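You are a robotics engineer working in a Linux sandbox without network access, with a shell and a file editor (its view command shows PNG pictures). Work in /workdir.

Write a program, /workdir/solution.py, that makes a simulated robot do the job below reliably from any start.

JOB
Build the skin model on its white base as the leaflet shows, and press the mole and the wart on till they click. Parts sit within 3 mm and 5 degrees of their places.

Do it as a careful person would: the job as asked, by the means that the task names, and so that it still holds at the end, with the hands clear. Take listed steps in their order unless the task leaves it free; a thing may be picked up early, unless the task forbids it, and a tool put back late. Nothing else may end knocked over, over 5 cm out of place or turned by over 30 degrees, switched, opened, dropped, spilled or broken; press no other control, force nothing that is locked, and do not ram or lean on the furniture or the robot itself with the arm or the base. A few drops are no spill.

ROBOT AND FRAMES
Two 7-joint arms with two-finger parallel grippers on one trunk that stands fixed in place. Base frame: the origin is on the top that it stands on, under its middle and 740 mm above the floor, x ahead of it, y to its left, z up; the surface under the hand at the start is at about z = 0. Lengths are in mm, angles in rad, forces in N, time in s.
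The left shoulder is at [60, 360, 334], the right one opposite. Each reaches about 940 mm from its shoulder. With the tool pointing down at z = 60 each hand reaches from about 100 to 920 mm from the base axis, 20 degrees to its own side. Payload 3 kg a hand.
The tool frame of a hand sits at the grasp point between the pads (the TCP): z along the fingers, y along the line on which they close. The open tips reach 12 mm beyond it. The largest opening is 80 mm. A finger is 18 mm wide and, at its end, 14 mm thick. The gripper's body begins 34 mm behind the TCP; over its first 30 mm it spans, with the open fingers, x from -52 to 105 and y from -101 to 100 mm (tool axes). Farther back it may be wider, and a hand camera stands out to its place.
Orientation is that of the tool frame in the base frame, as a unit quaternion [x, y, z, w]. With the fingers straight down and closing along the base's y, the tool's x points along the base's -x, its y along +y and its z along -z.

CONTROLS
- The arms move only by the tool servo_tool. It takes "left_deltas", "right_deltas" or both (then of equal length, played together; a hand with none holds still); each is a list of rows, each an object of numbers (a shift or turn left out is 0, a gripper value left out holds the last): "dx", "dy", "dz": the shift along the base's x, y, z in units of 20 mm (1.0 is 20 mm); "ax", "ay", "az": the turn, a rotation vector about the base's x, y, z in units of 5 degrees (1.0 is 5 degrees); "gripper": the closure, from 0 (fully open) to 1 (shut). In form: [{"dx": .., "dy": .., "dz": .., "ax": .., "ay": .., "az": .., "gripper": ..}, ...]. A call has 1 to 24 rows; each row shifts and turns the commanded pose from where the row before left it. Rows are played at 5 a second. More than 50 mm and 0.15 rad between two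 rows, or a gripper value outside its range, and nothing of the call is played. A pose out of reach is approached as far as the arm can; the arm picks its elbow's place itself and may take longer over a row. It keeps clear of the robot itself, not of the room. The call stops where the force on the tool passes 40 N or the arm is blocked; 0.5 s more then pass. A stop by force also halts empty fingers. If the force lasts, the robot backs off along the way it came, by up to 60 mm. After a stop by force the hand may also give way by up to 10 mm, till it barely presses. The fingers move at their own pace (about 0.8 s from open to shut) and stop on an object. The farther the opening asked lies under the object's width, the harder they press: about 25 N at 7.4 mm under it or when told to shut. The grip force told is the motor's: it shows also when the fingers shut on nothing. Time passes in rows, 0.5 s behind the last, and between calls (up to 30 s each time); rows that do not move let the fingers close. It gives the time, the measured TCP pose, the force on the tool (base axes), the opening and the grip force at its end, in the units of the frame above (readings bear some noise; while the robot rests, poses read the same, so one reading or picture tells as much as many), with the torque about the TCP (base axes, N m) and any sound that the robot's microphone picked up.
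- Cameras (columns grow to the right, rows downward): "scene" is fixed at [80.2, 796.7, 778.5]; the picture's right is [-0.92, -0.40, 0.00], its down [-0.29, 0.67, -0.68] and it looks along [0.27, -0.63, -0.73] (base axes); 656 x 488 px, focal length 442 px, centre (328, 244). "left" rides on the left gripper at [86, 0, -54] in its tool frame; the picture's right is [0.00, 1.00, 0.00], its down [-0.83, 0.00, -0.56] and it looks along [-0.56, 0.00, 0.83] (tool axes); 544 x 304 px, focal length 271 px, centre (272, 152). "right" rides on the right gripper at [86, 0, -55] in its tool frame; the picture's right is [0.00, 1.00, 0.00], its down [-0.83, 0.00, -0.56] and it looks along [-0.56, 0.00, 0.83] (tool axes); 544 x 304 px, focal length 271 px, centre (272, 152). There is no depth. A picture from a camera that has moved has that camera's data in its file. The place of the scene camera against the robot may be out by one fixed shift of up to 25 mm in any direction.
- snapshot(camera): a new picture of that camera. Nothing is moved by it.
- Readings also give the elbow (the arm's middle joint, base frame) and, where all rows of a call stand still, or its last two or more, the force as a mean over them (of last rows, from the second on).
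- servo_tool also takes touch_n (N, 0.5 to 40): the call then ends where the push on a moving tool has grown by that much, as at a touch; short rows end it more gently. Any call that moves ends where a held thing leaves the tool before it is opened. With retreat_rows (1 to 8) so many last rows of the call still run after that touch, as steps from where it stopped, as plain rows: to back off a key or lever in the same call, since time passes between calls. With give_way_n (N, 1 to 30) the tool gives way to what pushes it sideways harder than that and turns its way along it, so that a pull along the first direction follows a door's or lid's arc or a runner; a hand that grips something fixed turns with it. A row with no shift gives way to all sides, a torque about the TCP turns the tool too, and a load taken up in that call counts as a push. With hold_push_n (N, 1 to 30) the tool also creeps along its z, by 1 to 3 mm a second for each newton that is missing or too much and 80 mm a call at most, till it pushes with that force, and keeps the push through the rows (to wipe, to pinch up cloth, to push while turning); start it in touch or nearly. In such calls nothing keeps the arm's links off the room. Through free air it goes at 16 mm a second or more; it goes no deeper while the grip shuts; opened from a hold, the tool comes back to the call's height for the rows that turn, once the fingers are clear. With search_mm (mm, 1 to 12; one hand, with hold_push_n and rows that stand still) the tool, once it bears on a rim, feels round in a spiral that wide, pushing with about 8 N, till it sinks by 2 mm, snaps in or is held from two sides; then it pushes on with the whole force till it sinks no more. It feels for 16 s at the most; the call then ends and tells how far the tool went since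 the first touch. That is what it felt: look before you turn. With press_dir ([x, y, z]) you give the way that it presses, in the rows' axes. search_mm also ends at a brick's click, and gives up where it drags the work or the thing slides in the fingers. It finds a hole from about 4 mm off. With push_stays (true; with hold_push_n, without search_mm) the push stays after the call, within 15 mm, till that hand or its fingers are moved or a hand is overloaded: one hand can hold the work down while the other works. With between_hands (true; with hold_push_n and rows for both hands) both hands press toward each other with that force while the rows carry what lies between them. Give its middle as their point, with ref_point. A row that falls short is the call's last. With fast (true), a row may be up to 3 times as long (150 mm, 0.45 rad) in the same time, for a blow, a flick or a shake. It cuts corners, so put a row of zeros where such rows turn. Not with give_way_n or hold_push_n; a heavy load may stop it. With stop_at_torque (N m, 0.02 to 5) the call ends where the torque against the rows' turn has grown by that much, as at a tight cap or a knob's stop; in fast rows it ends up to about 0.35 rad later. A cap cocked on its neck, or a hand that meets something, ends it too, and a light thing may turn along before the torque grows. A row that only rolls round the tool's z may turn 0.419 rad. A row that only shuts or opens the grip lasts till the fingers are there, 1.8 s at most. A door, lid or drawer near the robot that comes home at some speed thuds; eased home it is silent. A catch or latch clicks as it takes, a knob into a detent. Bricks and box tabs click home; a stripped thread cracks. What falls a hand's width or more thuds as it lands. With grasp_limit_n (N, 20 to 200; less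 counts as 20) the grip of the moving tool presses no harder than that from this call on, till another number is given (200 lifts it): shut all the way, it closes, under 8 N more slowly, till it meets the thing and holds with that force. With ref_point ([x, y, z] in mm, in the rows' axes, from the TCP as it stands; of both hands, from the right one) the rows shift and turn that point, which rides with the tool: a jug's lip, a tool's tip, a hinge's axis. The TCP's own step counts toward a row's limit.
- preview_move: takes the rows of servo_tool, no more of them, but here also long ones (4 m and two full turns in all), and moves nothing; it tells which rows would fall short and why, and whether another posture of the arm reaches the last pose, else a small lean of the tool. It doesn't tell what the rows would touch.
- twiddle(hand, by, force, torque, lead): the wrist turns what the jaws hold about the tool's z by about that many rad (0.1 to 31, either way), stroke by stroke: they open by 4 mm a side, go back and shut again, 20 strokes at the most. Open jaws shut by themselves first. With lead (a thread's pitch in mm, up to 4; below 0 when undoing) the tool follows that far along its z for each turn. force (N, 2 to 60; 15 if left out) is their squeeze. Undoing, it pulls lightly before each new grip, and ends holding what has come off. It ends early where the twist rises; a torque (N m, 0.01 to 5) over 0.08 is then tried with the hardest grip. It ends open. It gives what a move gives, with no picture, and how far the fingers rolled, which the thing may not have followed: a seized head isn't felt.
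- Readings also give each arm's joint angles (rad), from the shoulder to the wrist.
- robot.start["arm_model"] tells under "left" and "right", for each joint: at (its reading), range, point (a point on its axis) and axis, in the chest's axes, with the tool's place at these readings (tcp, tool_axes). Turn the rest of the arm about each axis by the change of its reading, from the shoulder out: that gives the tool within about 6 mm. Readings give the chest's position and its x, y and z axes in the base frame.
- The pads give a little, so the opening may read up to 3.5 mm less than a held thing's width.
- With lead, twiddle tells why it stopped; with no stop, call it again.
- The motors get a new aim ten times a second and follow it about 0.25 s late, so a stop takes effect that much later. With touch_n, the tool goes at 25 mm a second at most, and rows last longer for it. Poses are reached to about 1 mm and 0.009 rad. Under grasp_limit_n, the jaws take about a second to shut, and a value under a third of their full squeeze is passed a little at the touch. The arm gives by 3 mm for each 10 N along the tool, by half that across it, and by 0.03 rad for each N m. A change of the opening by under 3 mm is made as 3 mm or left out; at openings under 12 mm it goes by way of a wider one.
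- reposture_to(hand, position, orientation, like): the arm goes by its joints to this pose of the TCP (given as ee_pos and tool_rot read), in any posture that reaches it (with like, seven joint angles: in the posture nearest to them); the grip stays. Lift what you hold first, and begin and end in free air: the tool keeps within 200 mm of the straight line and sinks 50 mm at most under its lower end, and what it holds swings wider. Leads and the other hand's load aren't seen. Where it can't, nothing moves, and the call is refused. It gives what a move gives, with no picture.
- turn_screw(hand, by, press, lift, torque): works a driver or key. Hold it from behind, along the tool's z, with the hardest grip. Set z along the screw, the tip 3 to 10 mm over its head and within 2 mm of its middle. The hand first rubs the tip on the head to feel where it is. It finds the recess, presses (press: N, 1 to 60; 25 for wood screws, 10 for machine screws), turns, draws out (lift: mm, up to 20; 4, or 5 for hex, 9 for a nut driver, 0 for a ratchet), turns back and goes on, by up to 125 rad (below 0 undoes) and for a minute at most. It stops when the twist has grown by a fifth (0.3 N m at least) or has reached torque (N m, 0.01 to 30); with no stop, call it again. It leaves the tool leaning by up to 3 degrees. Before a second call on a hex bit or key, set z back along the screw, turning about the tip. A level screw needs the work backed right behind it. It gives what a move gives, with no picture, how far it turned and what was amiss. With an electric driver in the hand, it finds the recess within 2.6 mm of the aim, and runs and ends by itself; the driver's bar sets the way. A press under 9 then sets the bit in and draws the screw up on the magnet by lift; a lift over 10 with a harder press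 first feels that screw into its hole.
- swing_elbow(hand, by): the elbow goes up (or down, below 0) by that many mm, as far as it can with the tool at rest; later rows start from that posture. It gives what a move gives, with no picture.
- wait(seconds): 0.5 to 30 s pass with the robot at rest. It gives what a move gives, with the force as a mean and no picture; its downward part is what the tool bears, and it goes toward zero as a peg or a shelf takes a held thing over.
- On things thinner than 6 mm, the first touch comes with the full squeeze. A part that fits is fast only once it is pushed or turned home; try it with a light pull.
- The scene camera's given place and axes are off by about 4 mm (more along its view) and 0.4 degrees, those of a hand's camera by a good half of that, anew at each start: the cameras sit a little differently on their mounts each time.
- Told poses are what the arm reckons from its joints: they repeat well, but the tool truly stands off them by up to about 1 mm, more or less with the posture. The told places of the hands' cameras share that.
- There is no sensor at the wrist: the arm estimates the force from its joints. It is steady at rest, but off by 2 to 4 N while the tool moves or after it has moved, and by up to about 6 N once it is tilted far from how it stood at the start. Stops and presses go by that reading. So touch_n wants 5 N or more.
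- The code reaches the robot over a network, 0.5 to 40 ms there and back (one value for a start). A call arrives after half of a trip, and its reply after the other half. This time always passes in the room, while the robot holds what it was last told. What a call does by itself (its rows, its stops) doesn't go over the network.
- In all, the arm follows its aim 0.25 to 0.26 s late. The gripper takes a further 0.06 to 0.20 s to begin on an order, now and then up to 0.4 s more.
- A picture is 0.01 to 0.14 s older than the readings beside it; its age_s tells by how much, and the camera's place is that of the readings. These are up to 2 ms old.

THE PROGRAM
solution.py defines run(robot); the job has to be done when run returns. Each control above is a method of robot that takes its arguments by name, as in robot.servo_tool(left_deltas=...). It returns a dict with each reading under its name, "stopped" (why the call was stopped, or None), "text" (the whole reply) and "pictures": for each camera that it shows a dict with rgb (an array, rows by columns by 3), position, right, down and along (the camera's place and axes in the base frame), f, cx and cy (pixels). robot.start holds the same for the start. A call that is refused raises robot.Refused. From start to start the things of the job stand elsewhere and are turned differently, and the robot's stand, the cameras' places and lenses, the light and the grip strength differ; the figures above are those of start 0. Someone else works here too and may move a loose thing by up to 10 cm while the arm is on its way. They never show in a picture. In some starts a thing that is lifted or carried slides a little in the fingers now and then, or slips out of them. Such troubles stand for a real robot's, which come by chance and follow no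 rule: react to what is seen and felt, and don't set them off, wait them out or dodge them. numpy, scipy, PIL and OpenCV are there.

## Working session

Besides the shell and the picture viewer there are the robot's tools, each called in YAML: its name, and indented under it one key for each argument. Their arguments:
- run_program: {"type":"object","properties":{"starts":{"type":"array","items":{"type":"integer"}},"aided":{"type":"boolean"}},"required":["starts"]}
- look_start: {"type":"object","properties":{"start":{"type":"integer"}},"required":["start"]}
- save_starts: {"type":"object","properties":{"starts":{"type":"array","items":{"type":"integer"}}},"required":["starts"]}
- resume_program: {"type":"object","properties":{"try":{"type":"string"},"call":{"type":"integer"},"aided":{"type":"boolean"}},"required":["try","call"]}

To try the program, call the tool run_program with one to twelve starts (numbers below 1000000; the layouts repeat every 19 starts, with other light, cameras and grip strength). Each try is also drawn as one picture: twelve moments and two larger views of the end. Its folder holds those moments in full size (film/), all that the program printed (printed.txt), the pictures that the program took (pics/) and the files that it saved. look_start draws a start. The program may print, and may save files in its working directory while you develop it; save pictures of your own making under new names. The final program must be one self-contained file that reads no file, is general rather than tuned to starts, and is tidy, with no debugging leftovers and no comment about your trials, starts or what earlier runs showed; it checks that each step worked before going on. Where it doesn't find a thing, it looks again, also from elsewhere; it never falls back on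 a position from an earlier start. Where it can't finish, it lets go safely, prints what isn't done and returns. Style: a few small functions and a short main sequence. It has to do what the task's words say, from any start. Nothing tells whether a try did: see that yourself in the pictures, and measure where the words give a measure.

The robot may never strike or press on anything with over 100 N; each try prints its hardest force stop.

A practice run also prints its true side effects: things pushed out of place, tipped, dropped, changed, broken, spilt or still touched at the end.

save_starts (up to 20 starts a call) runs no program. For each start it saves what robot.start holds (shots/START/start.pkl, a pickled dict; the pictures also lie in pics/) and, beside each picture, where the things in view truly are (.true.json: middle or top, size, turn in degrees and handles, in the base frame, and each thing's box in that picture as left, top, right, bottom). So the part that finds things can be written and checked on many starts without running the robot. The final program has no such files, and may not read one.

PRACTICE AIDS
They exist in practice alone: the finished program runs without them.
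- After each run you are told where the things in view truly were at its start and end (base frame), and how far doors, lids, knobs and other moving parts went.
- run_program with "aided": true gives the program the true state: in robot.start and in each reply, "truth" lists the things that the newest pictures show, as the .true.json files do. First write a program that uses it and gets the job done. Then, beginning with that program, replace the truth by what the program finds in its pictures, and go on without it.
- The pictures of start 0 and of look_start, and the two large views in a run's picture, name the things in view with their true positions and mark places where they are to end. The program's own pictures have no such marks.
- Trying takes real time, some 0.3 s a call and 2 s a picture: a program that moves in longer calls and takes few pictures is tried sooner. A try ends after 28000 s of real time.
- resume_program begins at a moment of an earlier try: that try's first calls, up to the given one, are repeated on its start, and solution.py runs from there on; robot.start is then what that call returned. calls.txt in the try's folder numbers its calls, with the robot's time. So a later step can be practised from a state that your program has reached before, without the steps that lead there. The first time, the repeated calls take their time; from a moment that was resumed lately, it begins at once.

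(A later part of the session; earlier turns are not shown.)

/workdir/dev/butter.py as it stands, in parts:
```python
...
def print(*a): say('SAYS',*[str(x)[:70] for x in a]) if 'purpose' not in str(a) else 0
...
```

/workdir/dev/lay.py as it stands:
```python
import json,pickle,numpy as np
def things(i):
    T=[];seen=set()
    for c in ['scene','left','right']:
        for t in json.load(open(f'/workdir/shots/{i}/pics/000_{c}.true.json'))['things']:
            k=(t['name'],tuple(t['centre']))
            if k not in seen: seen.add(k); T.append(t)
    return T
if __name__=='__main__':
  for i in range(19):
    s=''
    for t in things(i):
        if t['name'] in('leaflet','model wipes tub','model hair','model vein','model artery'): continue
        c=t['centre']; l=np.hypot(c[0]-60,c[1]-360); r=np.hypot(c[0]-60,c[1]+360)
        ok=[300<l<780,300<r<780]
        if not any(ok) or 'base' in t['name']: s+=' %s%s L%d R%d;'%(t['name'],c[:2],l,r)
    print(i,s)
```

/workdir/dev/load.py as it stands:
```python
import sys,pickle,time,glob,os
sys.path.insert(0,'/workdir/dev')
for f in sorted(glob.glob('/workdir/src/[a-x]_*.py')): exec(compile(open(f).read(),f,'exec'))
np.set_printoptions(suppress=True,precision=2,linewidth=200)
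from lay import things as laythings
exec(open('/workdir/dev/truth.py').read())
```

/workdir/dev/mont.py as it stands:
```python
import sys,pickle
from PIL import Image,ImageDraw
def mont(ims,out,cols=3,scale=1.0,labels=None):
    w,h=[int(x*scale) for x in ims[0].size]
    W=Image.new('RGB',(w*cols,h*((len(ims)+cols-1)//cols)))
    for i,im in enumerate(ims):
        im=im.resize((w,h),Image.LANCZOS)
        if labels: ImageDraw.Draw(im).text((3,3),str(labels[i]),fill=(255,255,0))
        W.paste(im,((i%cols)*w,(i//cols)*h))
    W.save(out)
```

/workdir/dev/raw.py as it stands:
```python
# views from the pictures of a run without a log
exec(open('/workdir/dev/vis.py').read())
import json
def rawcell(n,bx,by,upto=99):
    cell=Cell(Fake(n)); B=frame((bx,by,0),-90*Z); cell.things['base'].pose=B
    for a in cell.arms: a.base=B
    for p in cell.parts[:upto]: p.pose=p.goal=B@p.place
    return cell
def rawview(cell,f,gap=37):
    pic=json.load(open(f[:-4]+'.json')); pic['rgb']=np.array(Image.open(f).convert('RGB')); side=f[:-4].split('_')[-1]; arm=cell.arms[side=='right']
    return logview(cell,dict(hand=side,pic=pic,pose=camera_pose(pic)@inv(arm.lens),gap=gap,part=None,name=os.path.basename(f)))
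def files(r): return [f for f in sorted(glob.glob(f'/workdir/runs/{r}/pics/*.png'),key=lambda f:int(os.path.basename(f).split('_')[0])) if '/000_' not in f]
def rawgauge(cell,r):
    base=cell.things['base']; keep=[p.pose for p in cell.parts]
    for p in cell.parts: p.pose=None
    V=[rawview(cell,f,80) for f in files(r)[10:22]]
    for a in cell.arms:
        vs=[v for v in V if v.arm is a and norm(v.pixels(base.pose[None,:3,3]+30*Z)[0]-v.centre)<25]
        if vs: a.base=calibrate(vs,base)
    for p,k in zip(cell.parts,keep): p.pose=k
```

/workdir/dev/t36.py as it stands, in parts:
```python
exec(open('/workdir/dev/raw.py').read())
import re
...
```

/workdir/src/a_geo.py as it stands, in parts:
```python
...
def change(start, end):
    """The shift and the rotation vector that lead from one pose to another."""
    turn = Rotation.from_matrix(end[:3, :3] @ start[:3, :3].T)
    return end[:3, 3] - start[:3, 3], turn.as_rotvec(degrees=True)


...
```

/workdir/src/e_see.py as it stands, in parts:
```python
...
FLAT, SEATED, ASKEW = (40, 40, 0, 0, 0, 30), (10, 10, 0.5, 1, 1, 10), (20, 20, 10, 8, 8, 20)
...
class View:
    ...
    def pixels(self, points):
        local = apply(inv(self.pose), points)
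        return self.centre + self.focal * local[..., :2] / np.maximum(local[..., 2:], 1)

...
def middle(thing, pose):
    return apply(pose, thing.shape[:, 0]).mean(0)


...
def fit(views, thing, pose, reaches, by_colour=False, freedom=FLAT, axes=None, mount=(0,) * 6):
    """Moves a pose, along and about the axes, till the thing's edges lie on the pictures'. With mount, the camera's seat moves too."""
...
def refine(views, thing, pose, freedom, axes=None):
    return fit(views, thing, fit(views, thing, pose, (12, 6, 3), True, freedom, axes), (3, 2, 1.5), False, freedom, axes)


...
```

run_program:
  starts: [79,80,81,82,83,84,85,86,87]

```text
start 79: the program ran to its end; ended at 1042 s after 653 calls; force stops 0; side effects: none; picture: runs/039_start79/film.png
truly, at the start (base frame, mm): fat layer middle [243.0, 261.0, 15.0], turned 1.0 degrees; dermis layer middle [480.0, -462.0, 22.0], turned -33.0 degrees; outer skin layer middle [420.0, 257.0, 7.0], turned -83.0 degrees; hair follicle middle [409.0, -281.0, 17.0], turned 113.0 degrees; hair follicle middle [385.0, 553.0, 17.0], turned 145.0 degrees; sweat gland middle [365.0, 370.0, 17.0], turned -13.0 degrees; model artery middle [482.0, -221.0, 20.0], turned -92.0 degrees; model vein middle [481.0, -266.0, 20.0], turned -92.0 degrees; model hair middle [485.0, -319.0, 56.0], turned -32.0 degrees; model hair middle [483.0, -363.0, 56.0], turned -32.0 degrees; model mole middle [354.0, 234.0, 8.0], turned -73.0 degrees; model wart middle [423.0, -86.0, 8.0], turned 145.0 degrees; model parts rest middle [480.0, -287.0, 16.0], turned -92.0 degrees; leaflet middle [657.0, -11.0, 133.0], turned -92.0 degrees; model wipes tub middle [749.0, -550.0, 70.0], turned -102.0 degrees; skin model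 base middle [276.0, 50.0, 58.0], turned -90.0 degrees
truly, at the end (base frame, mm): fat layer middle [284.0, 51.0, 33.0], turned -90.0 degrees; dermis layer middle [284.0, 51.0, 70.0], turned -90.0 degrees; outer skin layer middle [284.0, 50.0, 99.0], turned -90.0 degrees; model hair middle [272.0, 3.0, 114.0], turned -90.0 degrees; model hair middle [272.0, 83.0, 114.0], turned -90.0 degrees; model mole middle [294.0, 118.0, 115.0], turned 2.0 degrees; model wart middle [294.0, -18.0, 115.0], turned 145.0 degrees

start 80: the program ran to its end; ended at 954 s after 585 calls; force stops 0; side effects: none; picture: runs/039_start80/film.png
truly, at the start (base frame, mm): fat layer middle [355.0, 387.0, 15.0], turned 153.0 degrees; dermis layer middle [442.0, -46.0, 22.0], turned -129.0 degrees; outer skin layer middle [456.0, 108.0, 7.0], turned 11.0 degrees; hair follicle middle [274.0, -395.0, 17.0], turned 33.0 degrees; hair follicle middle [148.0, 131.0, 17.0], turned -95.0 degrees; sweat gland middle [419.0, -188.0, 17.0], turned -129.0 degrees; model artery middle [468.0, -309.0, 20.0], turned -97.0 degrees; model vein middle [463.0, -353.0, 20.0], turned -97.0 degrees; model hair middle [464.0, -407.0, 56.0], turned -36.0 degrees; model hair middle [458.0, -450.0, 56.0], turned -36.0 degrees; model mole middle [507.0, 257.0, 8.0], turned 75.0 degrees; model wart middle [148.0, -203.0, 8.0], turned 47.0 degrees; leaflet middle [679.0, 22.0, 133.0], turned -87.0 degrees; model parts rest middle [461.0, -374.0, 16.0], turned -97.0 degrees; model wipes tub middle [749.0, -650.0, 70.0], turned -102.0 degrees
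truly, at the end (base frame, mm): fat layer middle [284.0, -50.0, 33.0], turned -90.0 degrees; dermis layer middle [284.0, -50.0, 70.0], turned -90.0 degrees; outer skin layer middle [284.0, -50.0, 99.0], turned -90.0 degrees; model hair middle [272.0, -98.0, 114.0], turned -88.0 degrees; model hair middle [273.0, -17.0, 114.0], turned -90.0 degrees; model mole middle [294.0, 18.0, 115.0], turned 0.0 degrees; model wart middle [294.0, -118.0, 115.0], turned 106.0 degrees

start 81: the program ran to its end; ended at 932 s after 574 calls; force stops 0; side effects: none; picture: runs/039_start81/film.png
truly, at the start (base frame, mm): dermis layer middle [528.0, -318.0, 22.0], turned 95.0 degrees; outer skin layer middle [455.0, 134.0, 7.0], turned 148.0 degrees; hair follicle middle [442.0, -163.0, 17.0], turned 11.0 degrees; hair follicle middle [408.0, 323.0, 17.0], turned -15.0 degrees; sweat gland middle [448.0, -86.0, 17.0], turned 134.0 degrees; model artery middle [439.0, -355.0, 20.0], turned -100.0 degrees; model vein middle [431.0, -399.0, 20.0], turned -100.0 degrees; model hair middle [428.0, -452.0, 56.0], turned -40.0 degrees; model hair middle [420.0, -496.0, 56.0], turned -40.0 degrees; model mole middle [497.0, 248.0, 8.0], turned 70.0 degrees; model wart middle [385.0, -269.0, 8.0], turned -34.0 degrees; leaflet middle [673.0, 16.0, 133.0], turned -87.0 degrees; model parts rest middle [427.0, -420.0, 16.0], turned -100.0 degrees; model wipes tub middle [749.0, -650.0, 70.0], turned -102.0 degrees; skin model base middle [276.0, -50.0, 58.0], turned -90.0 degrees
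truly, at the end (base frame, mm): fat layer middle [283.0, -50.0, 33.0], turned -90.0 degrees; dermis layer middle [284.0, -50.0, 70.0], turned -90.0 degrees; outer skin layer middle [284.0, -50.0, 99.0], turned -90.0 degrees; hair follicle middle [270.0, -10.0, 75.0], turned -90.0 degrees; model hair middle [271.0, -98.0, 114.0], turned -91.0 degrees; model hair middle [272.0, -18.0, 114.0], turned -91.0 degrees; model mole middle [294.0, 18.0, 115.0], turned -6.0 degrees; model wart middle [294.0, -118.0, 115.0], turned -49.0 degrees

start 82: the program ran to its end; ended at 1074 s after 663 calls; force stops 0; side effects: none; picture: runs/039_start82/film.png
truly, at the start (base frame, mm): fat layer middle [134.0, 214.0, 15.0], turned -132.0 degrees; dermis layer middle [128.0, -83.0, 22.0], turned 74.0 degrees; outer skin layer middle [615.0, 287.0, 7.0], turned -47.0 degrees; hair follicle middle [412.0, 101.0, 17.0], turned -68.0 degrees; hair follicle middle [377.0, 158.0, 17.0], turned -78.0 degrees; sweat gland middle [344.0, 247.0, 17.0], turned -107.0 degrees; model artery middle [444.0, -177.0, 20.0], turned -87.0 degrees; model vein middle [447.0, -222.0, 20.0], turned -87.0 degrees; model hair middle [456.0, -275.0, 56.0], turned -27.0 degrees; model hair middle [458.0, -318.0, 56.0], turned -27.0 degrees; model mole middle [400.0, 225.0, 8.0], turned 126.0 degrees; model wart middle [338.0, -215.0, 8.0], turned -154.0 degrees; leaflet middle [666.0, -31.0, 133.0], turned -91.0 degrees; model parts rest middle [448.0, -243.0, 16.0], turned -87.0 degrees; skin model base middle [276.0, 50.0, 58.0], turned -90.0 degrees; model wipes tub middle [749.0, -550.0, 70.0], turned -102.0 degrees
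truly, at the end (base frame, mm): fat layer middle [284.0, 51.0, 33.0], turned -90.0 degrees; dermis layer middle [285.0, 50.0, 70.0], turned -90.0 degrees; outer skin layer middle [284.0, 50.0, 99.0], turned -90.0 degrees; model artery middle [284.0, 70.0, 48.0], turned -90.0 degrees; model hair middle [272.0, 3.0, 114.0], turned -92.0 degrees; model hair middle [273.0, 83.0, 114.0], turned -86.0 degrees; model mole middle [294.0, 118.0, 115.0], turned -145.0 degrees; model wart middle [294.0, -18.0, 115.0], turned 176.0 degrees

start 83: the program ran to its end; ended at 980 s after 622 calls; force stops 0; side effects: none; picture: runs/039_start83/film.png
truly, at the start (base frame, mm): fat layer middle [364.0, 260.0, 15.0], turned -108.0 degrees; dermis layer middle [95.0, -554.0, 22.0], turned -125.0 degrees; outer skin layer middle [400.0, -73.0, 7.0], turned 88.0 degrees; hair follicle middle [418.0, -230.0, 17.0], turned -110.0 degrees; hair follicle middle [162.0, 3.0, 17.0], turned 42.0 degrees; sweat gland middle [476.0, -117.0, 17.0], turned 118.0 degrees; model artery middle [335.0, -375.0, 20.0], turned -65.0 degrees; model vein middle [354.0, -415.0, 20.0], turned -65.0 degrees; model hair middle [382.0, -461.0, 56.0], turned -5.0 degrees; model hair middle [401.0, -501.0, 56.0], turned -5.0 degrees; model mole middle [499.0, 47.0, 8.0], turned 108.0 degrees; model wart middle [487.0, -238.0, 8.0], turned 69.0 degrees; leaflet middle [648.0, -55.0, 133.0], turned -85.0 degrees; model parts rest middle [363.0, -435.0, 16.0], turned -65.0 degrees; skin model base middle [276.0, -150.0, 58.0], turned -90.0 degrees; model wipes tub middle [749.0, -750.0, 70.0], turned -102.0 degrees
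truly, at the end (base frame, mm): fat layer middle [284.0, -150.0, 33.0], turned -90.0 degrees; dermis layer middle [284.0, -150.0, 70.0], turned -90.0 degrees; outer skin layer middle [284.0, -150.0, 99.0], turned -90.0 degrees; hair follicle middle [271.0, -110.0, 75.0], turned -91.0 degrees; hair follicle middle [270.0, -189.0, 75.0], turned -90.0 degrees; sweat gland middle [270.0, -150.0, 75.0], turned -90.0 degrees; model artery middle [285.0, -130.0, 48.0], turned -90.0 degrees; model vein middle [285.0, -170.0, 48.0], turned 90.0 degrees; model hair middle [272.0, -117.0, 114.0], turned -91.0 degrees; model hair middle [272.0, -198.0, 114.0], turned -88.0 degrees; model mole middle [294.0, -82.0, 115.0], turned 30.0 degrees; model wart middle [294.0, -218.0, 115.0], turned 54.0 degrees

start 84: the program ran to its end; ended at 1231 s after 742 calls; force stops 0; side effects: none; picture: runs/039_start84/film.png
truly, at the start (base frame, mm): fat layer middle [265.0, 156.0, 15.0], turned -49.0 degrees; dermis layer middle [462.0, -95.0, 22.0], turned 78.0 degrees; outer skin layer middle [463.0, 88.0, 7.0], turned -161.0 degrees; hair follicle middle [446.0, -305.0, 17.0], turned 98.0 degrees; hair follicle middle [512.0, 267.0, 17.0], turned 132.0 degrees; sweat gland middle [366.0, 354.0, 17.0], turned -75.0 degrees; model artery middle [407.0, -376.0, 20.0], turned -116.0 degrees; model vein middle [388.0, -416.0, 20.0], turned -116.0 degrees; model hair middle [370.0, -466.0, 56.0], turned -56.0 degrees; model hair middle [351.0, -506.0, 56.0], turned -56.0 degrees; model mole middle [392.0, 420.0, 8.0], turned 145.0 degrees; model wart middle [482.0, -382.0, 8.0], turned 169.0 degrees; leaflet middle [673.0, -1.0, 133.0], turned -88.0 degrees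; model parts rest middle [378.0, -435.0, 16.0], turned -116.0 degrees; skin model base middle [276.0, -50.0, 58.0], turned -90.0 degrees; model wipes tub middle [749.0, -650.0, 70.0], turned -102.0 degrees
truly, at the end (base frame, mm): fat layer middle [284.0, -49.0, 33.0], turned -90.0 degrees; dermis layer middle [284.0, -50.0, 70.0], turned -90.0 degrees; outer skin layer middle [284.0, -50.0, 99.0], turned -90.0 degrees; hair follicle middle [270.0, -9.0, 75.0], turned -90.0 degrees; hair follicle middle [271.0, -90.0, 75.0], turned -90.0 degrees; sweat gland middle [271.0, -49.0, 75.0], turned -90.0 degrees; model artery middle [283.0, -29.0, 48.0], turned -90.0 degrees; model vein middle [284.0, -69.0, 48.0], turned -90.0 degrees; model hair middle [272.0, -97.0, 114.0], turned -91.0 degrees; model hair middle [272.0, -16.0, 114.0], turned -88.0 degrees; model mole middle [294.0, 18.0, 115.0], turned -174.0 degrees; model wart middle [294.0, -118.0, 115.0], turned -116.0 degrees
Once more, as the left arm stopped: stopped (left hand): the held thing left the tool; the commanded pose is now the measured one.
Once more, as the left arm stopped: stopped (left hand): the held thing left the tool; the commanded pose is now the measured one.

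start 85: the program ran to its end; ended at 1444 s after 822 calls; force stops 0; side effects: none; picture: runs/039_start85/film.png
truly, at the start (base frame, mm): fat layer middle [467.0, 120.0, 15.0], turned 93.0 degrees; dermis layer middle [195.0, -505.0, 22.0], turned 139.0 degrees; outer skin layer middle [135.0, -62.0, 7.0], turned 72.0 degrees; hair follicle middle [388.0, -342.0, 17.0], turned -88.0 degrees; hair follicle middle [531.0, -67.0, 17.0], turned 93.0 degrees; sweat gland middle [478.0, -253.0, 17.0], turned 108.0 degrees; model artery middle [323.0, -524.0, 20.0], turned -82.0 degrees; model vein middle [329.0, -569.0, 20.0], turned -82.0 degrees; model hair middle [342.0, -620.0, 56.0], turned -22.0 degrees; model hair middle [348.0, -664.0, 56.0], turned -22.0 degrees; model mole middle [486.0, -63.0, 8.0], turned -141.0 degrees; model wart middle [551.0, -554.0, 8.0], turned -14.0 degrees; model parts rest middle [331.0, -590.0, 16.0], turned -82.0 degrees; leaflet middle [692.0, -225.0, 133.0], turned -88.0 degrees; skin model base middle [276.0, -250.0, 58.0], turned -90.0 degrees
truly, at the end (base frame, mm): fat layer middle [284.0, -250.0, 33.0], turned -90.0 degrees; dermis layer middle [284.0, -251.0, 70.0], turned -90.0 degrees; outer skin layer middle [284.0, -251.0, 99.0], turned -90.0 degrees; hair follicle middle [270.0, -211.0, 75.0], turned -90.0 degrees; hair follicle middle [269.0, -291.0, 75.0], turned -90.0 degrees; model artery middle [283.0, -230.0, 48.0], turned -90.0 degrees; model hair middle [271.0, -298.0, 114.0], turned -88.0 degrees; model hair middle [272.0, -218.0, 114.0], turned -86.0 degrees; model mole middle [294.0, -182.0, 115.0], turned -157.0 degrees; model wart middle [294.0, -318.0, 115.0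], turned 1.0 degrees

start 86: the program ran to its end; ended at 970 s after 611 calls; force stops 0; side effects: none; picture: runs/039_start86/film.png
truly, at the start (base frame, mm): fat layer middle [284.0, 212.0, 15.0], turned 154.0 degrees; dermis layer middle [290.0, -243.0, 22.0], turned -180.0 degrees; outer skin layer middle [433.0, 167.0, 7.0], turned 81.0 degrees; hair follicle middle [296.0, 87.0, 17.0], turned -151.0 degrees; hair follicle middle [440.0, 293.0, 17.0], turned 133.0 degrees; sweat gland middle [359.0, -85.0, 17.0], turned -110.0 degrees; model artery middle [264.0, -333.0, 20.0], turned -64.0 degrees; model vein middle [284.0, -373.0, 20.0], turned -64.0 degrees; model hair middle [313.0, -418.0, 56.0], turned -4.0 degrees; model hair middle [333.0, -457.0, 56.0], turned -4.0 degrees; model mole middle [484.0, 397.0, 8.0], turned -159.0 degrees; leaflet middle [624.0, -127.0, 133.0], turned -101.0 degrees; model parts rest middle [293.0, -392.0, 16.0], turned -64.0 degrees; model wipes tub middle [699.0, -650.0, 70.0], turned -102.0 degrees; skin model base middle [226.0, -50.0, 58.0], turned -90.0 degrees
truly, at the end (base frame, mm): fat layer middle [234.0, -50.0, 33.0], turned -90.0 degrees; dermis layer middle [234.0, -50.0, 70.0], turned -90.0 degrees; outer skin layer middle [234.0, -50.0, 99.0], turned -90.0 degrees; model hair middle [222.0, -17.0, 114.0], turned -89.0 degrees; model hair middle [223.0, -97.0, 114.0], turned -91.0 degrees; model mole middle [244.0, 18.0, 115.0], turned 111.0 degrees; model wart middle [244.0, -118.0, 115.0], turned 102.0 degrees

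start 87: the program ran to its end; ended at 1377 s after 811 calls; force stops 0; side effects: none; picture: runs/039_start87/film.png
truly, at the start (base frame, mm): fat layer middle [264.0, 336.0, 15.0], turned 52.0 degrees; dermis layer middle [274.0, -172.0, 22.0], turned 14.0 degrees; outer skin layer middle [385.0, 312.0, 7.0], turned 92.0 degrees; hair follicle middle [383.0, -32.0, 17.0], turned 155.0 degrees; hair follicle middle [245.0, 205.0, 17.0], turned -10.0 degrees; sweat gland middle [393.0, 59.0, 17.0], turned -70.0 degrees; model artery middle [301.0, -301.0, 20.0], turned -53.0 degrees; model vein middle [328.0, -337.0, 20.0], turned -53.0 degrees; model hair middle [365.0, -376.0, 56.0], turned 7.0 degrees; model hair middle [391.0, -411.0, 56.0], turned 7.0 degrees; model mole middle [280.0, 461.0, 8.0], turned -5.0 degrees; model wart middle [176.0, -325.0, 8.0], turned 43.0 degrees; leaflet middle [576.0, 45.0, 133.0], turned -86.0 degrees; model parts rest middle [341.0, -354.0, 16.0], turned -53.0 degrees; skin model base middle [276.0, 50.0, 58.0], turned -90.0 degrees; model wipes tub middle [749.0, -550.0, 70.0], turned -102.0 degrees
truly, at the end (base frame, mm): fat layer middle [284.0, 50.0, 33.0], turned -90.0 degrees; dermis layer middle [284.0, 50.0, 70.0], turned -90.0 degrees; outer skin layer middle [284.0, 49.0, 99.0], turned -90.0 degrees; sweat gland middle [270.0, 50.0, 75.0], turned -89.0 degrees; model hair middle [272.0, 82.0, 114.0], turned -91.0 degrees; model hair middle [273.0, 3.0, 114.0], turned -91.0 degrees; model mole middle [294.0, 118.0, 115.0], turned -21.0 degrees; model wart middle [294.0, -18.0, 115.0], turned 28.0 degrees
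Once more, as the right arm stopped: stopped in row 4 (right hand): the held thing left the tool; the commanded pose is now the measured one.
Once more, as the right arm stopped: stopped (right hand): the held thing left the tool; the commanded pose is now the measured one.
Once more, as the left arm falls short.
```

```bash
cd /workdir && cat dev/vis.py && ls runs/038_start75 && ls runs/038_start75/pics | wc -l && tail -5 runs/038_start75/calls.txt | cut -c1-300
```

```text
exec(open('/workdir/dev/load.py').read())
from PIL import Image
from mont import mont
class Fake:
    class Refused(Exception): pass
    def __init__(s,i): s.start=pickle.load(open(f'/workdir/shots/{i%19}/start.pkl','rb'))
def logview(cell,l):
    arm=cell.arms[l['hand']=='right']
    cell.now[arm.side+'_ee_pos']=l['pose'][:3,3]; cell.now[arm.side+'_tool_rot']=Rotation.from_matrix(l['pose'][:3,:3]).as_quat(); cell.now[arm.side+'_finger_gap']=l['gap']
    v=View(arm,l['pic']); v.log=l; return v
PAL=np.array([dict(table=(90,120,150),white=(255,255,255),beige=(220,190,120),brown=(110,50,20),black=(0,0,0),yellow=(255,230,0),orange=(255,120,0),pink=(255,140,170),purple=(160,0,200),teal=(0,200,170),red=(255,0,0),blue=(0,0,255))[c[0]] for c in COLOURS],np.uint8)
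def overlay(v,items,s=2,cls=False,gain=1.3):
    im=cv2.resize(PAL[(v.colours[...,None]==np.array([c[0] for c in COLOURS])).argmax(2)] if cls else np.clip(v.log['pic']['rgb']*gain,0,255).astype(np.uint8),None,fx=s,fy=s,interpolation=cv2.INTER_NEAREST if cls else cv2.INTER_CUBIC)
    for th,pose,*c in items:
        if pose is None or th.shape is None: continue
        P,S=v.outline(th,pose,th.shape if th.marks is None else np.vstack([th.shape,th.marks]))
        for u in (v.pixels(P)+.5)*s-.5: im[int(round(u[1])),int(round(u[0]))]=c[0] if c else (0,255,0)
    return Image.fromarray(im)
def loadrun(r):
    r=glob.glob(f'/workdir/runs/{r}')[0]; L=pickle.load(open(r+'/log.pkl','rb')); n=int(r.split('start')[-1]); cell=Cell(Fake(n))
    seen={}
    for t in [t for l in L for t in l['truth'] or []]+laythings(n%19): seen[(t['name'],tuple(t['centre']))]=t
    return cell,L,list(seen.values())
def err(th,pose,truth):
    c=[true_pose(t) for t in truth if t['name'] in TN and th.name in TN[t['name']]]
    if not c: return None
    T=min(c,key=lambda T:norm(T[:3,3]-pose[:3,3])); d,w=change(T,pose); y=w[2]
    if th.name in('artery','vein'): y=(np.degrees(np.arctan2(pose[1,1],pose[0,1])-np.arctan2(T[1,1],T[0,1]))+90)%180-90
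    if th.name in('mole','wart','tub'): y=0
    return np.r_[T[:3,:3].T@d if th.name not in('mole','wart') else d,y]
LAY=pickle.load(open('/workdir/dev/layouts.pkl','rb'))
RUNS={}
def state(r,i):
    "cell and view as at picture i of run r"
    if r not in RUNS:
        RUNS.clear(); RUNS[r]=(Cell(Fake(int(r.split('start')[-1]))),[l for f in sorted(glob.glob(f'/workdir/runs/{r}/log*.pkl')) for l in pickle.load(open(f,'rb'))])
    cell,L=RUNS[r]; l=L[i]
    for n,t in cell.things.items(): t.pose=l['things'][n]; t.goal=l['goals'][n]
    for a,m,b in zip(cell.arms,l['mounts'],l['bases']): a.mount=m; a.base=b; a.load=None
    v=logview(cell,l); v.arm.hold=l['hold']; return cell,v
def believed(cell,v):
    th=cell.things[v.log['part']]; return th,(v.log['pose']@v.log['hold'] if v.log['hold'] is not None else th.pose)
calls.txt
film
film.png
pics
printed.txt
solution.py
334
672 1066.7 s reposture_to
673 1066.7 s snapshot
674 1068.7 s reposture_to
675 1070.6 s reposture_to
676 1073.3 s reposture_to
```

```bash
cd /workdir && cat dev/load.py dev/mk.sh && ls src && cat dev/truth.py && cat dev/z_dbg.py && python3 -c "
import json,glob
f=sorted(glob.glob('shots/0/pics/*.true.json'))[0]; print(f); d=json.load(open(f)); print([t for t in (d if isinstance(d,list) else d.get('things',d)) if 'hair' in t['name']])"; ls runs/039_start82; nproc
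```

```text
import sys,pickle,time,glob,os
sys.path.insert(0,'/workdir/dev')
for f in sorted(glob.glob('/workdir/src/[a-x]_*.py')): exec(compile(open(f).read(),f,'exec'))
np.set_printoptions(suppress=True,precision=2,linewidth=200)
from lay import things as laythings
exec(open('/workdir/dev/truth.py').read())
#!/bin/bash
# usage: mk.sh extra files...
cd /workdir; cat src/[a-x]_*.py "$@" > solution.py; python -m py_compile solution.py && rm -rf __pycache__
a_geo.py
b_parts.py
c_arm.py
d_move.py
e_see.py
f_plan.py
g_find.py
h_track.py
i_job.py
TN={'fat layer':['fat'],'dermis layer':['dermis'],'outer skin layer':['skin'],'hair follicle':['left follicle','right follicle'],'sweat gland':['gland'],'model artery':['artery'],'model vein':['vein'],'model hair':['left hair','right hair'],'model mole':['mole'],'model wart':['wart'],'skin model base':['base'],'model parts rest':['rest'],'leaflet':['leaflet'],'model wipes tub':['tub']}
def true_pose(t):
    n=TN[t['name']][0]; c=np.array(t['centre'],float); off=np.array([0,0,-t['size'][2]/2])
    if 'foll' in n or n=='gland': off[1]=1.5
    if 'hair' in n: off[0]=-6.5
    if n in('artery','vein'): off[2]=0
    T=frame(c,t['yaw']*Z)@frame(off)
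    if abs(T[2,3])<0.8: T[2,3]=0
    return T
def set_truth(cell,truth):
    used={}
    for t in truth:
        if t['name'] not in TN: continue
        k=used.get(t['name'],0); used[t['name']]=k+1
        if k<len(TN[t['name']]): cell.things[TN[t['name']][k]].pose=true_pose(t)

import pickle,sys,time,traceback
np.set_printoptions(suppress=True,precision=1,linewidth=200)
LOG=[]; TR=[[]]; CELL=[None]; DBG=[]
def say(*a): DBG.append('%4.0f #%d c%d '%(CELL[0].now['t'],len(LOG)-1,NC[0])+' '.join(str(x) for x in a))
NC=[0]
_call=Cell.call
def call(s,control,**k):
    CELL[0]=s
    try: r=_call(s,control,**k)
    except s.robot.Refused as e: say('refused',control,str(e)[:80]); raise
    finally: NC[0]+=1
    if r.get('truth'): TR[0]=r['truth']
    if r.get('heard'): say('heard',r['heard'])
    if r.get('stopped'): say('stop',sys._getframe(3).f_code.co_name,r['stopped'][:110],[ (a.pose[:3,3],a.reading('force')) for a in s.arms if a.side+'_deltas' in k or k.get('hand')==a.side])
    return r
Cell.call=call
def look(arm):
    r=arm.cell.call('snapshot',camera=arm.side); f=sys._getframe(1); names=[]
    while f and f.f_code.co_name not in('run','_run'): names.append(f.f_code.co_name); part=f.f_locals.get('part'); f=f.f_back
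    LOG.append(dict(tag=' '.join(n for n in names if n not in('wrap','<listcomp>','look_round')),part=CUR[0],hand=arm.side,pic=r['pictures'][arm.side],pose=arm.pose,truth=r.get('truth'),gap=float(arm.reading('finger_gap')),hold=arm.hold if arm.load else None,q=arm.joints,
        things={n:t.pose for n,t in arm.cell.things.items()},goals={n:t.goal for n,t in arm.cell.things.items()},mounts=[a.mount for a in arm.cell.arms],bases=[a.base for a in arm.cell.arms]))
    return View(arm,r['pictures'][arm.side])
Arm.look=look; CUR=['']
def terr(th,pose,truth=None):
    c=[t for t in truth or TR[0] if t['name'] in TN and th.name in TN[t['name']]]
    if not c or pose is None: return '-'
    t=min(c,key=lambda t:norm(t['centre']-middle(th,pose))); T=true_pose(t)
    d=apply(pose,(th.hull.min(0)+th.hull.max(0))[None]/2)[0]-t['centre']; y=change(T,pose)[1][2] if t['tilt']<20 else 0
    if th.name in('base','rest','leaflet'): d=(pose@inv(T)@np.r_[t['centre'],1])[:3]-t['centre']
    if th.name in('artery','vein'): y=(np.degrees(np.arctan2(pose[1,1],pose[0,1])-np.arctan2(T[1,1],T[0,1]))+90)%180-90
    if th.name in('mole','wart','tub'): y=0
    return 'err %s tilt %s/%.0f'%(np.r_[d,y],t['tilt'],np.degrees(np.arccos(np.clip(pose[2,2],-1,1))))
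def hook(name,after):
    f=globals()[name]
    def wrap(*a,**k):
        try: r=f(*a,**k)
        except Trouble as e: say('TROUBLE in',name,e); raise
        after(r,*a); return r
    globals()[name]=wrap
tl=lambda T:np.degrees(np.arccos(np.clip(-T[2,2],-1,1)))*np.sign(T[2,0])
def _survey(r,cell):
    seen=list({(t['name'],tuple(t['centre'])):t for l in LOG for t in l['truth'] or []}.values())
    for n,t in cell.things.items():
        if n!='wall': say('survey',n,None if t.pose is None else t.pose[:3,3],terr(t,t.pose,seen))
    for a in cell.arms: say('gauge',a.side,terr(cell.things['base'],a.base,seen),'mount',*change(UPRIGHT,a.mount))
hook('survey',_survey)
hook('inspect',lambda r,cell,p:say('inspect',p.name,r,middle(p,p.pose),*(['up',p.pose[2,:3]] if p.upset else []),terr(p,p.pose),*(('off goal',*change(p.goal,p.pose)) if p.goal is not None else ())))
hook('confirm',lambda r,arm,p:say('  confirm',terr(p,r)))
hook('check_hold',lambda r,arm:say('  hold',terr(arm.load,arm.pose@arm.hold),'gap',arm.reading('finger_gap'),'slid',*change(arm.first_hold,arm.hold)))
hook('choose_drag',lambda r,cell,p:say('DRAG',p.name,r[0].side,r[2][:3,3],'tilt %d'%tl(r[2]),r[3]))
hook('choose',lambda w,cell,p:say('choose',p.name,None) if w is None else say('choose',p.name,w.arm.side,'%.1f'%w.cost,w.grip.pose[:3,3],'tilt %d>%d'%(tl(p.pose@w.grip.pose),tl(w.target@w.grip.pose)),'tight'*(w.spread<10),'' if w.final else 'RELAY %s up %s'%(w.target[:3,3],w.target[2,:3])))
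hook('lower',lambda r,arm,seat,*a:say('  lower',r,'%.1f'%(arm.pose[2,3]-seat),arm.reading('force')))
hook('press',lambda r,arm:say('  press',arm.cell.clicked,arm.reading('force'),'grip',arm.reading('gripper_force')))
for n in ('pick','put','locate'): hook(n,lambda *a:0)
_install=install
def install(cell,part,*a): CUR[0]=part.name; _install(cell,part,*a); say('DONE',part.name)
_run=run
def run(robot):
    t0=time.process_time()
    try: _run(robot)
    except Exception: print(traceback.format_exc()[-600:])
    finally:
        say('end cpu %.0f'%(time.process_time()-t0)); open('dbg.txt','w').write('\n'.join(DBG)+'\n'); [pickle.dump(LOG[i:i+60],open('log%03d.pkl'%i,'wb')) for i in range(0,len(LOG),60)]
shots/0/pics/000_left.true.json
[{'name': 'hair follicle', 'centre': [353.0, 240.0, 17.0], 'size': [29.0, 20.0, 34.0], 'yaw': -67.0, 'tilt': 0, 'foot_top_z': [0.0, 34.0]}, {'name': 'hair follicle', 'centre': [262.0, 577.0, 17.0], 'size': [29.0, 20.0, 34.0], 'yaw': 67.0, 'tilt': 0, 'foot_top_z': [0.0, 34.0]}, {'name': 'model hair', 'centre': [376.0, -202.0, 56.0], 'size': [20.0, 7.0, 96.0], 'yaw': -22.0, 'tilt': 2, 'foot_top_z': [8.0, 105.0]}, {'name': 'model hair', 'centre': [382.0, -245.0, 56.0], 'size': [20.0, 7.0, 96.0], 'yaw': -22.0, 'tilt': 2, 'foot_top_z': [8.0, 105.0]}]
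calls.txt
film
film.png
pics
printed.txt
solution.py
2
```

View /workdir/runs/039_start82/film.png

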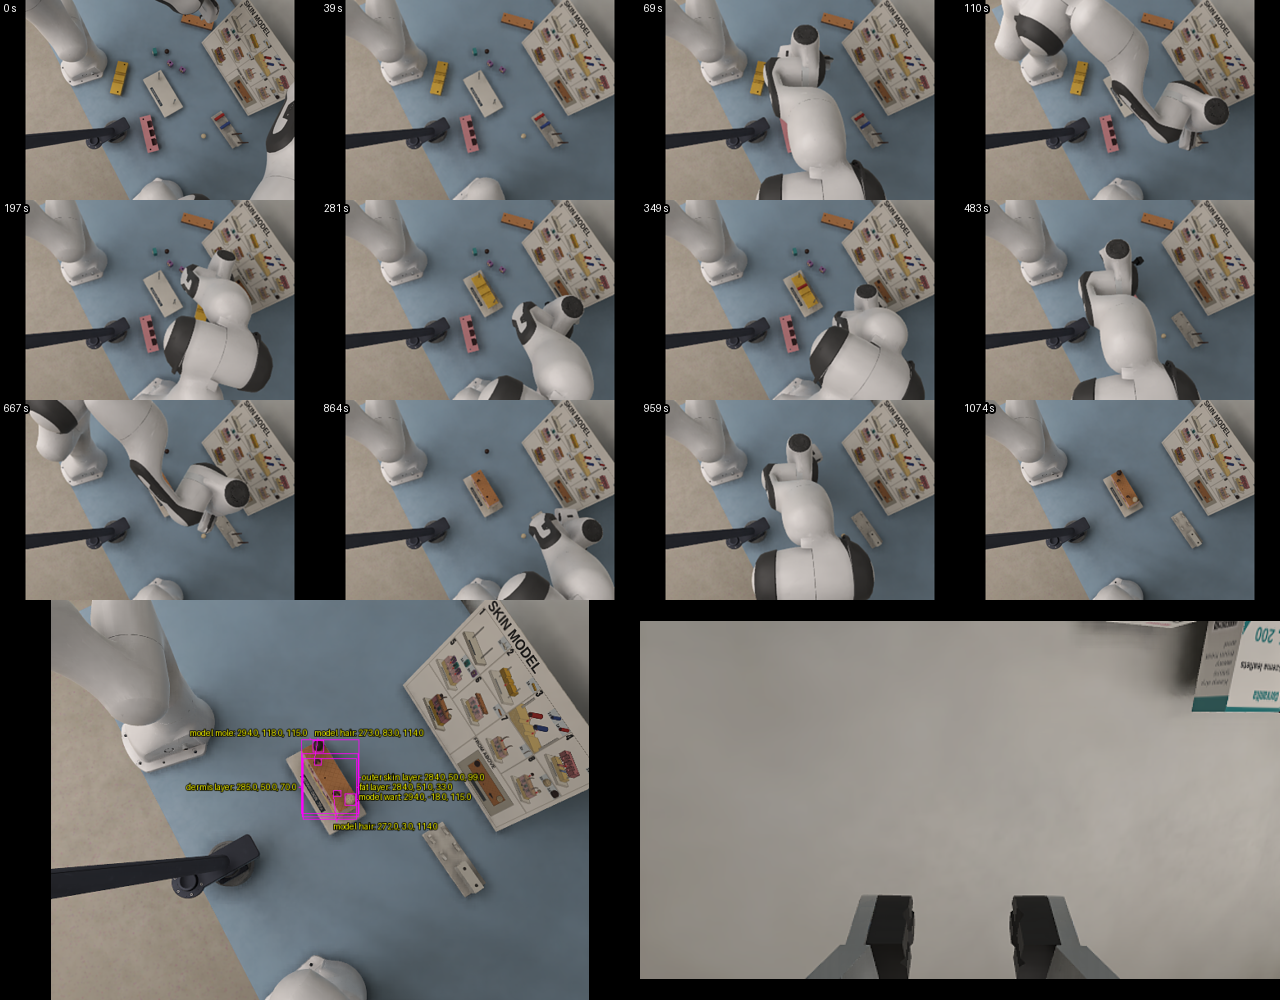

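```bash
cd /workdir && cat > dev/h1.py <<'E'
exec(open('/workdir/dev/raw.py').read())
def basexy(n):
    t=[t for t in laythings(n%19) if t['name']=='skin model base']
    return t[0]['centre'][:2]
for r in sys.argv[1:]:
    n=int(r.split('start')[-1]); bx,by=basexy(n)
    cell=rawcell(n,bx,by); rawgauge(cell,r)
    F=files(r); out=[]
    V=[rawview(cell,f,30) for f in F[-8:]]
    for name,vs in (('left hair',V[:4]),('right hair',V[4:])):
        p=cell.things[name]; arm=vs[0].arm; goal=arm.base@p.place
        pose=refine(vs,p,goal,ASKEW); s,t=change(goal,pose)
        pose2=refine(vs,p,goal,SEATED); s2,t2=change(goal,pose2)
        out.append('%s %s %s tot %.1f | seated %s'%(arm.side[0],s,t,norm(t),t2))
    print(r,*out,sep='  ||  ',flush=True)
E
python3 dev/h1.py $(ls runs | grep -E '^03[89]_')
```

```text
038_start69  ||  r [-0.1  0.3  1.1] [1.35 0.37 1.1 ] tot 1.8 | seated [1.11 0.51 0.73]  ||  r [ 0.72 -0.31  1.03] [ 1.2  -0.92 -0.46] tot 1.6 | seated [ 0.97 -1.1  -0.15]
038_start70  ||  l [ 1.45 -2.77  1.68] [-1.   -1.21  0.7 ] tot 1.7 | seated [-0.71  0.03 -2.14]  ||  l [ 0.3  -1.33  1.2 ] [0.81 0.46 0.19] tot 1.0 | seated [0.73 0.34 0.55]
038_start71  ||  r [0.16 1.42 1.23] [3.33 0.39 0.65] tot 3.4 | seated [3.24 0.17 1.23]  ||  l [0.47 1.05 1.03] [ 2.84  0.08 -0.11] tot 2.8 | seated [ 2.65  0.19 -0.24]
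038_start72  ||  r [-0.38  0.56  0.88] [ 1.81 -0.44  0.4 ] tot 1.9 | seated [ 1.62 -0.81  1.5 ]  ||  r [0.05 0.41 0.89] [ 1.73  0.08 -1.11] tot 2.1 | seated [ 1.56  0.28 -1.71]
038_start73  ||  r [0.53 0.28 0.57] [ 0.66  0.5  -1.66] tot 1.9 | seated [ 0.48  0.46 -1.4 ]  ||  r [0.12 0.53 0.65] [ 1.28  0.1  -1.4 ] tot 1.9 | seated [ 0.76 -0.21 -0.38]
038_start74  ||  r [ 0.62 -0.36  1.26] [ 0.46 -0.19 -0.94] tot 1.1 | seated [ 0.69 -0.12 -1.23]  ||  r [-0.15  1.26  1.21] [ 2.97 -0.23 -1.17] tot 3.2 | seated [ 2.65  0.14 -2.1 ]
038_start75  ||  r [ 0.2  17.64  0.01] [ 7.65 -0.72  0.71] tot 7.7 | seated [ 0.04 -0.35 -0.07]  ||  r [-0.38  0.64  1.55] [2.65 0.93 2.94] tot 4.1 | seated [2.4  0.82 3.19]Traceback (most recent call last):
  File "/workdir/dev/h1.py", line 6, in <module>
    n=int(r.split('start')[-1]); bx,by=basexy(n)
                                       ~~~~~~^^^
  File "/workdir/dev/h1.py", line 4, in basexy
    return t[0]['centre'][:2]
           ~^^^
IndexError: list index out of range
```

```bash
cd /workdir && cat > dev/h1.py <<'E'
exec(open('/workdir/dev/raw.py').read())
def basexy(n):
    T=laythings(n%19)
    t=[t for t in T if t['name']=='skin model base']
    if t: return t[0]['centre'][:2]
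    t=[t for t in T if t['name']=='model wipes tub'][0]; return t['centre'][0]-473,t['centre'][1]+600
def hairviews(cell,r,name,last=14):
    p=cell.things[name]; V=[rawview(cell,f,30) for f in files(r)[-last:]]
    return [v for v in V if norm(v.pixels(middle(p,p.goal)[None])[0]-v.centre)<8][-4:]
if __name__=='__main__':
  for r in sys.argv[1:]:
    n=int(r.split('start')[-1]); bx,by=basexy(n)
    cell=rawcell(n,bx,by); rawgauge(cell,r); out=[]
    for name in ('left hair','right hair'):
        vs=hairviews(cell,r,name)
        p=cell.things[name]; arm=vs[0].arm; goal=arm.base@p.place
        pose=refine(vs,p,goal,SEATED); s2,t2=change(goal,pose)
        pose=fit(vs,p,pose,(3,2,1.5,1.5),False,ASKEW); s,t=change(goal,pose)
        out.append('%s%d %s %s tot %.1f | seated %s'%(arm.side[0],len(vs),s,t,norm(t),t2))
    print(r,*out,sep='  ||  ',flush=True)
E
R=($(ls runs | grep -E '^03[89]_')); python3 dev/h1.py ${R[@]:0:10} > /tmp/a.txt 2>&1 & python3 dev/h1.py ${R[@]:10} > /tmp/b.txt 2>&1; wait; cat /tmp/a.txt /tmp/b.txt
```

```text
038_start69  ||  r4 [-0.02  0.3   1.1 ] [1.35 0.29 1.38] tot 2.0 | seated [1.11 0.51 0.73]  ||  r4 [ 0.69 -0.31  1.03] [ 1.2  -0.89 -0.56] tot 1.6 | seated [ 0.97 -1.1  -0.15]
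038_start70  ||  l1 [ 0.34 -2.71  1.55] [-0.76 -0.37 -0.72] tot 1.1 | seated [-0.02  0.15 -1.79]  ||  l4 [ 0.3  -1.33  1.2 ] [0.81 0.46 0.19] tot 1.0 | seated [0.73 0.34 0.55]
038_start71  ||  r4 [0.17 1.45 1.23] [3.35 0.35 0.72] tot 3.4 | seated [3.24 0.17 1.23]  ||  l4 [0.43 1.04 1.04] [ 2.84  0.12 -0.19] tot 2.8 | seated [ 2.65  0.19 -0.24]
038_start72  ||  r4 [-0.48  0.55  0.88] [ 1.8  -0.34  0.1 ] tot 1.8 | seated [ 1.62 -0.81  1.5 ]  ||  r4 [0.14 0.41 0.89] [ 1.73 -0.01 -0.83] tot 1.9 | seated [ 1.56  0.28 -1.71]
038_start73  ||  r4 [0.54 0.29 0.58] [ 0.67  0.49 -1.64] tot 1.8 | seated [ 0.48  0.46 -1.4 ]  ||  r4 [0.09 0.57 0.68] [ 1.32  0.13 -1.5 ] tot 2.0 | seated [ 0.76 -0.21 -0.38]
038_start74  ||  r4 [ 0.64 -0.36  1.26] [ 0.45 -0.21 -0.89] tot 1.0 | seated [ 0.69 -0.12 -1.23]  ||  r4 [-0.02  1.3   1.22] [ 3.01 -0.37 -0.79] tot 3.1 | seated [ 2.65  0.14 -2.1 ]
038_start75  ||  r1 [-2.01  0.64  0.94] [ 1.8   1.39 -2.52] tot 3.4 | seated [ 1.67 -0.25  0.41]  ||  r4 [-0.3   0.64  1.57] [2.66 0.85 3.2 ] tot 4.2 | seated [2.4  0.82 3.19]
038_start76  ||  r4 [-0.15  0.8   0.79] [2.1  0.41 2.16] tot 3.0 | seated [1.98 0.32 2.36]  ||  r4 [-0.08  0.4   1.2 ] [1.47 0.06 0.31] tot 1.5 | seated [ 1.13  0.4  -0.67]
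038_start77  ||  r4 [-0.36  0.46  0.97] [1.61 0.2  1.07] tot 1.9 | seated [ 1.52 -0.1   1.95]  ||  r4 [0.99 0.18 1.04] [2.06 0.06 2.11] tot 2.9 | seated [1.91 0.62 0.63]
038_start78  ||  r4 [-0.95  1.19  0.89] [ 2.35  0.97 -0.9 ] tot 2.7 | seated [2.36 0.65 0.22]  ||  r4 [0.5  1.38 1.26] [ 2.65 -0.15 -0.04] tot 2.7 | seated [ 2.42  0.46 -1.8 ]
Traceback (most recent call last):
  File "/workdir/dev/h1.py", line 16, in <module>
    p=cell.things[name]; arm=vs[0].arm; goal=arm.base@p.place
                             ~~^^^
IndexError: list index out of range
```

```bash
cd /workdir && sed -i 's/-v.centre)<8\]\[-4:\]/-v.centre)<14][-4:]/; s/last=14/last=30/' dev/h1.py && python3 - <<'E'
import re
s=open('/workdir/dev/h1.py').read()
s=s.replace("""    return [v for v in V if norm(v.pixels(middle(p,p.goal)[None])[0]-v.centre)<14][-4:]""","""    d=np.array([norm(v.pixels(middle(p,p.goal)[None])[0]-v.centre) for v in V])
    i=max(i for i in range(len(V)-3) if d[i:i+4].max()<16); return V[i:i+4]""")
open('/workdir/dev/h1.py','w').write(s)
E
R=(038_start70 038_start75 $(ls runs | grep -E '^039_')); python3 dev/h1.py ${R[@]:0:6} > /tmp/a.txt 2>&1 & python3 dev/h1.py ${R[@]:6} > /tmp/b.txt 2>&1; wait; cat /tmp/a.txt /tmp/b.txt
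```

```text
038_start70  ||  l4 [0.45 0.06 1.07] [ 1.18 -0.43  0.74] tot 1.5 | seated [ 1.08  0.16 -1.12]  ||  l4 [ 0.3  -1.33  1.2 ] [0.81 0.46 0.19] tot 1.0 | seated [0.73 0.34 0.55]
038_start75  ||  r4 [0.14 0.28 1.32] [ 1.46 -0.62  0.69] tot 1.7 | seated [ 1.3  -0.32 -0.18]  ||  r4 [-0.3   0.64  1.57] [2.66 0.85 3.2 ] tot 4.2 | seated [2.4  0.82 3.19]
039_start79  ||  r4 [-0.13  1.39  1.29] [ 3.02 -0.02 -0.76] tot 3.1 | seated [ 2.89  0.22 -1.33]  ||  l4 [ 0.47 -0.58  0.97] [ 0.15 -0.04  0.77] tot 0.8 | seated [0.06 0.1  0.42]
039_start80  ||  l4 [1.06 0.64 1.23] [ 2.1  -0.29  0.58] tot 2.2 | seated [ 2.    0.31 -1.05]  ||  l4 [0.59 0.75 0.91] [ 2.7  -0.26  2.62] tot 3.8 | seated [2.62 0.11 1.52]
039_start81  ||  l4 [0.66 1.25 1.47] [ 3.36 -0.51 -0.37] tot 3.4 | seated [ 2.99 -0.35 -0.54]  ||  l4 [-0.35  0.54  1.24] [ 2.44 -0.48 -0.49] tot 2.5 | seated [ 2.32 -0.21 -1.  ]
039_start82  ||  l4 [-0.69  0.71  0.77] [1.98 0.63 1.08] tot 2.3 | seated [1.75 0.37 1.95]  ||  l4 [ 0.84 -0.52  0.97] [ 0.84  0.06 -1.77] tot 2.0 | seated [ 0.74  0.26 -2.34]
039_start83  ||  l4 [0.3  0.52 0.98] [ 2.15 -0.24  0.17] tot 2.2 | seated [ 1.92  0.16 -0.99]  ||  l4 [0.17 1.21 1.28] [ 3.48 -0.92  1.49] tot 3.9 | seated [ 3.36 -0.71  0.84]
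039_start84  ||  r4 [0.04 0.47 1.11] [ 0.66 -0.08  3.11] tot 3.2 | seated [0.55 0.16 2.41]  ||  l4 [-0.31 -1.07  1.39] [-0.21 -0.29  0.1 ] tot 0.4 | seated [-0.3  -0.27  0.36]
039_start85  ||  l4 [-1.12  0.03  0.62] [2.18 0.96 0.95] tot 2.6 | seated [ 1.66  1.56 -1.12]  ||  l4 [0.17 0.1  0.27] [ 2.56 -0.34 -0.6 ] tot 2.6 | seated [ 2.4   0.07 -2.01]
039_start86  ||  l4 [ 0.14 -0.12  1.34] [1.18 0.1  0.48] tot 1.3 | seated [ 1.1   0.8  -1.52]  ||  l4 [ 0.99 -0.3   1.49] [ 0.76 -0.03 -0.98] tot 1.2 | seated [ 0.56  0.2  -1.49]
039_start87  ||  r4 [-0.91 -0.83  0.91] [ 0.47  0.99 -2.93] tot 3.1 | seated [ 0.24  0.36 -0.62]  ||  r4 [0.19 0.05 1.3 ] [ 0.47  0.4  -1.02] tot 1.2 | seated [ 0.3   0.43 -1.19]
```

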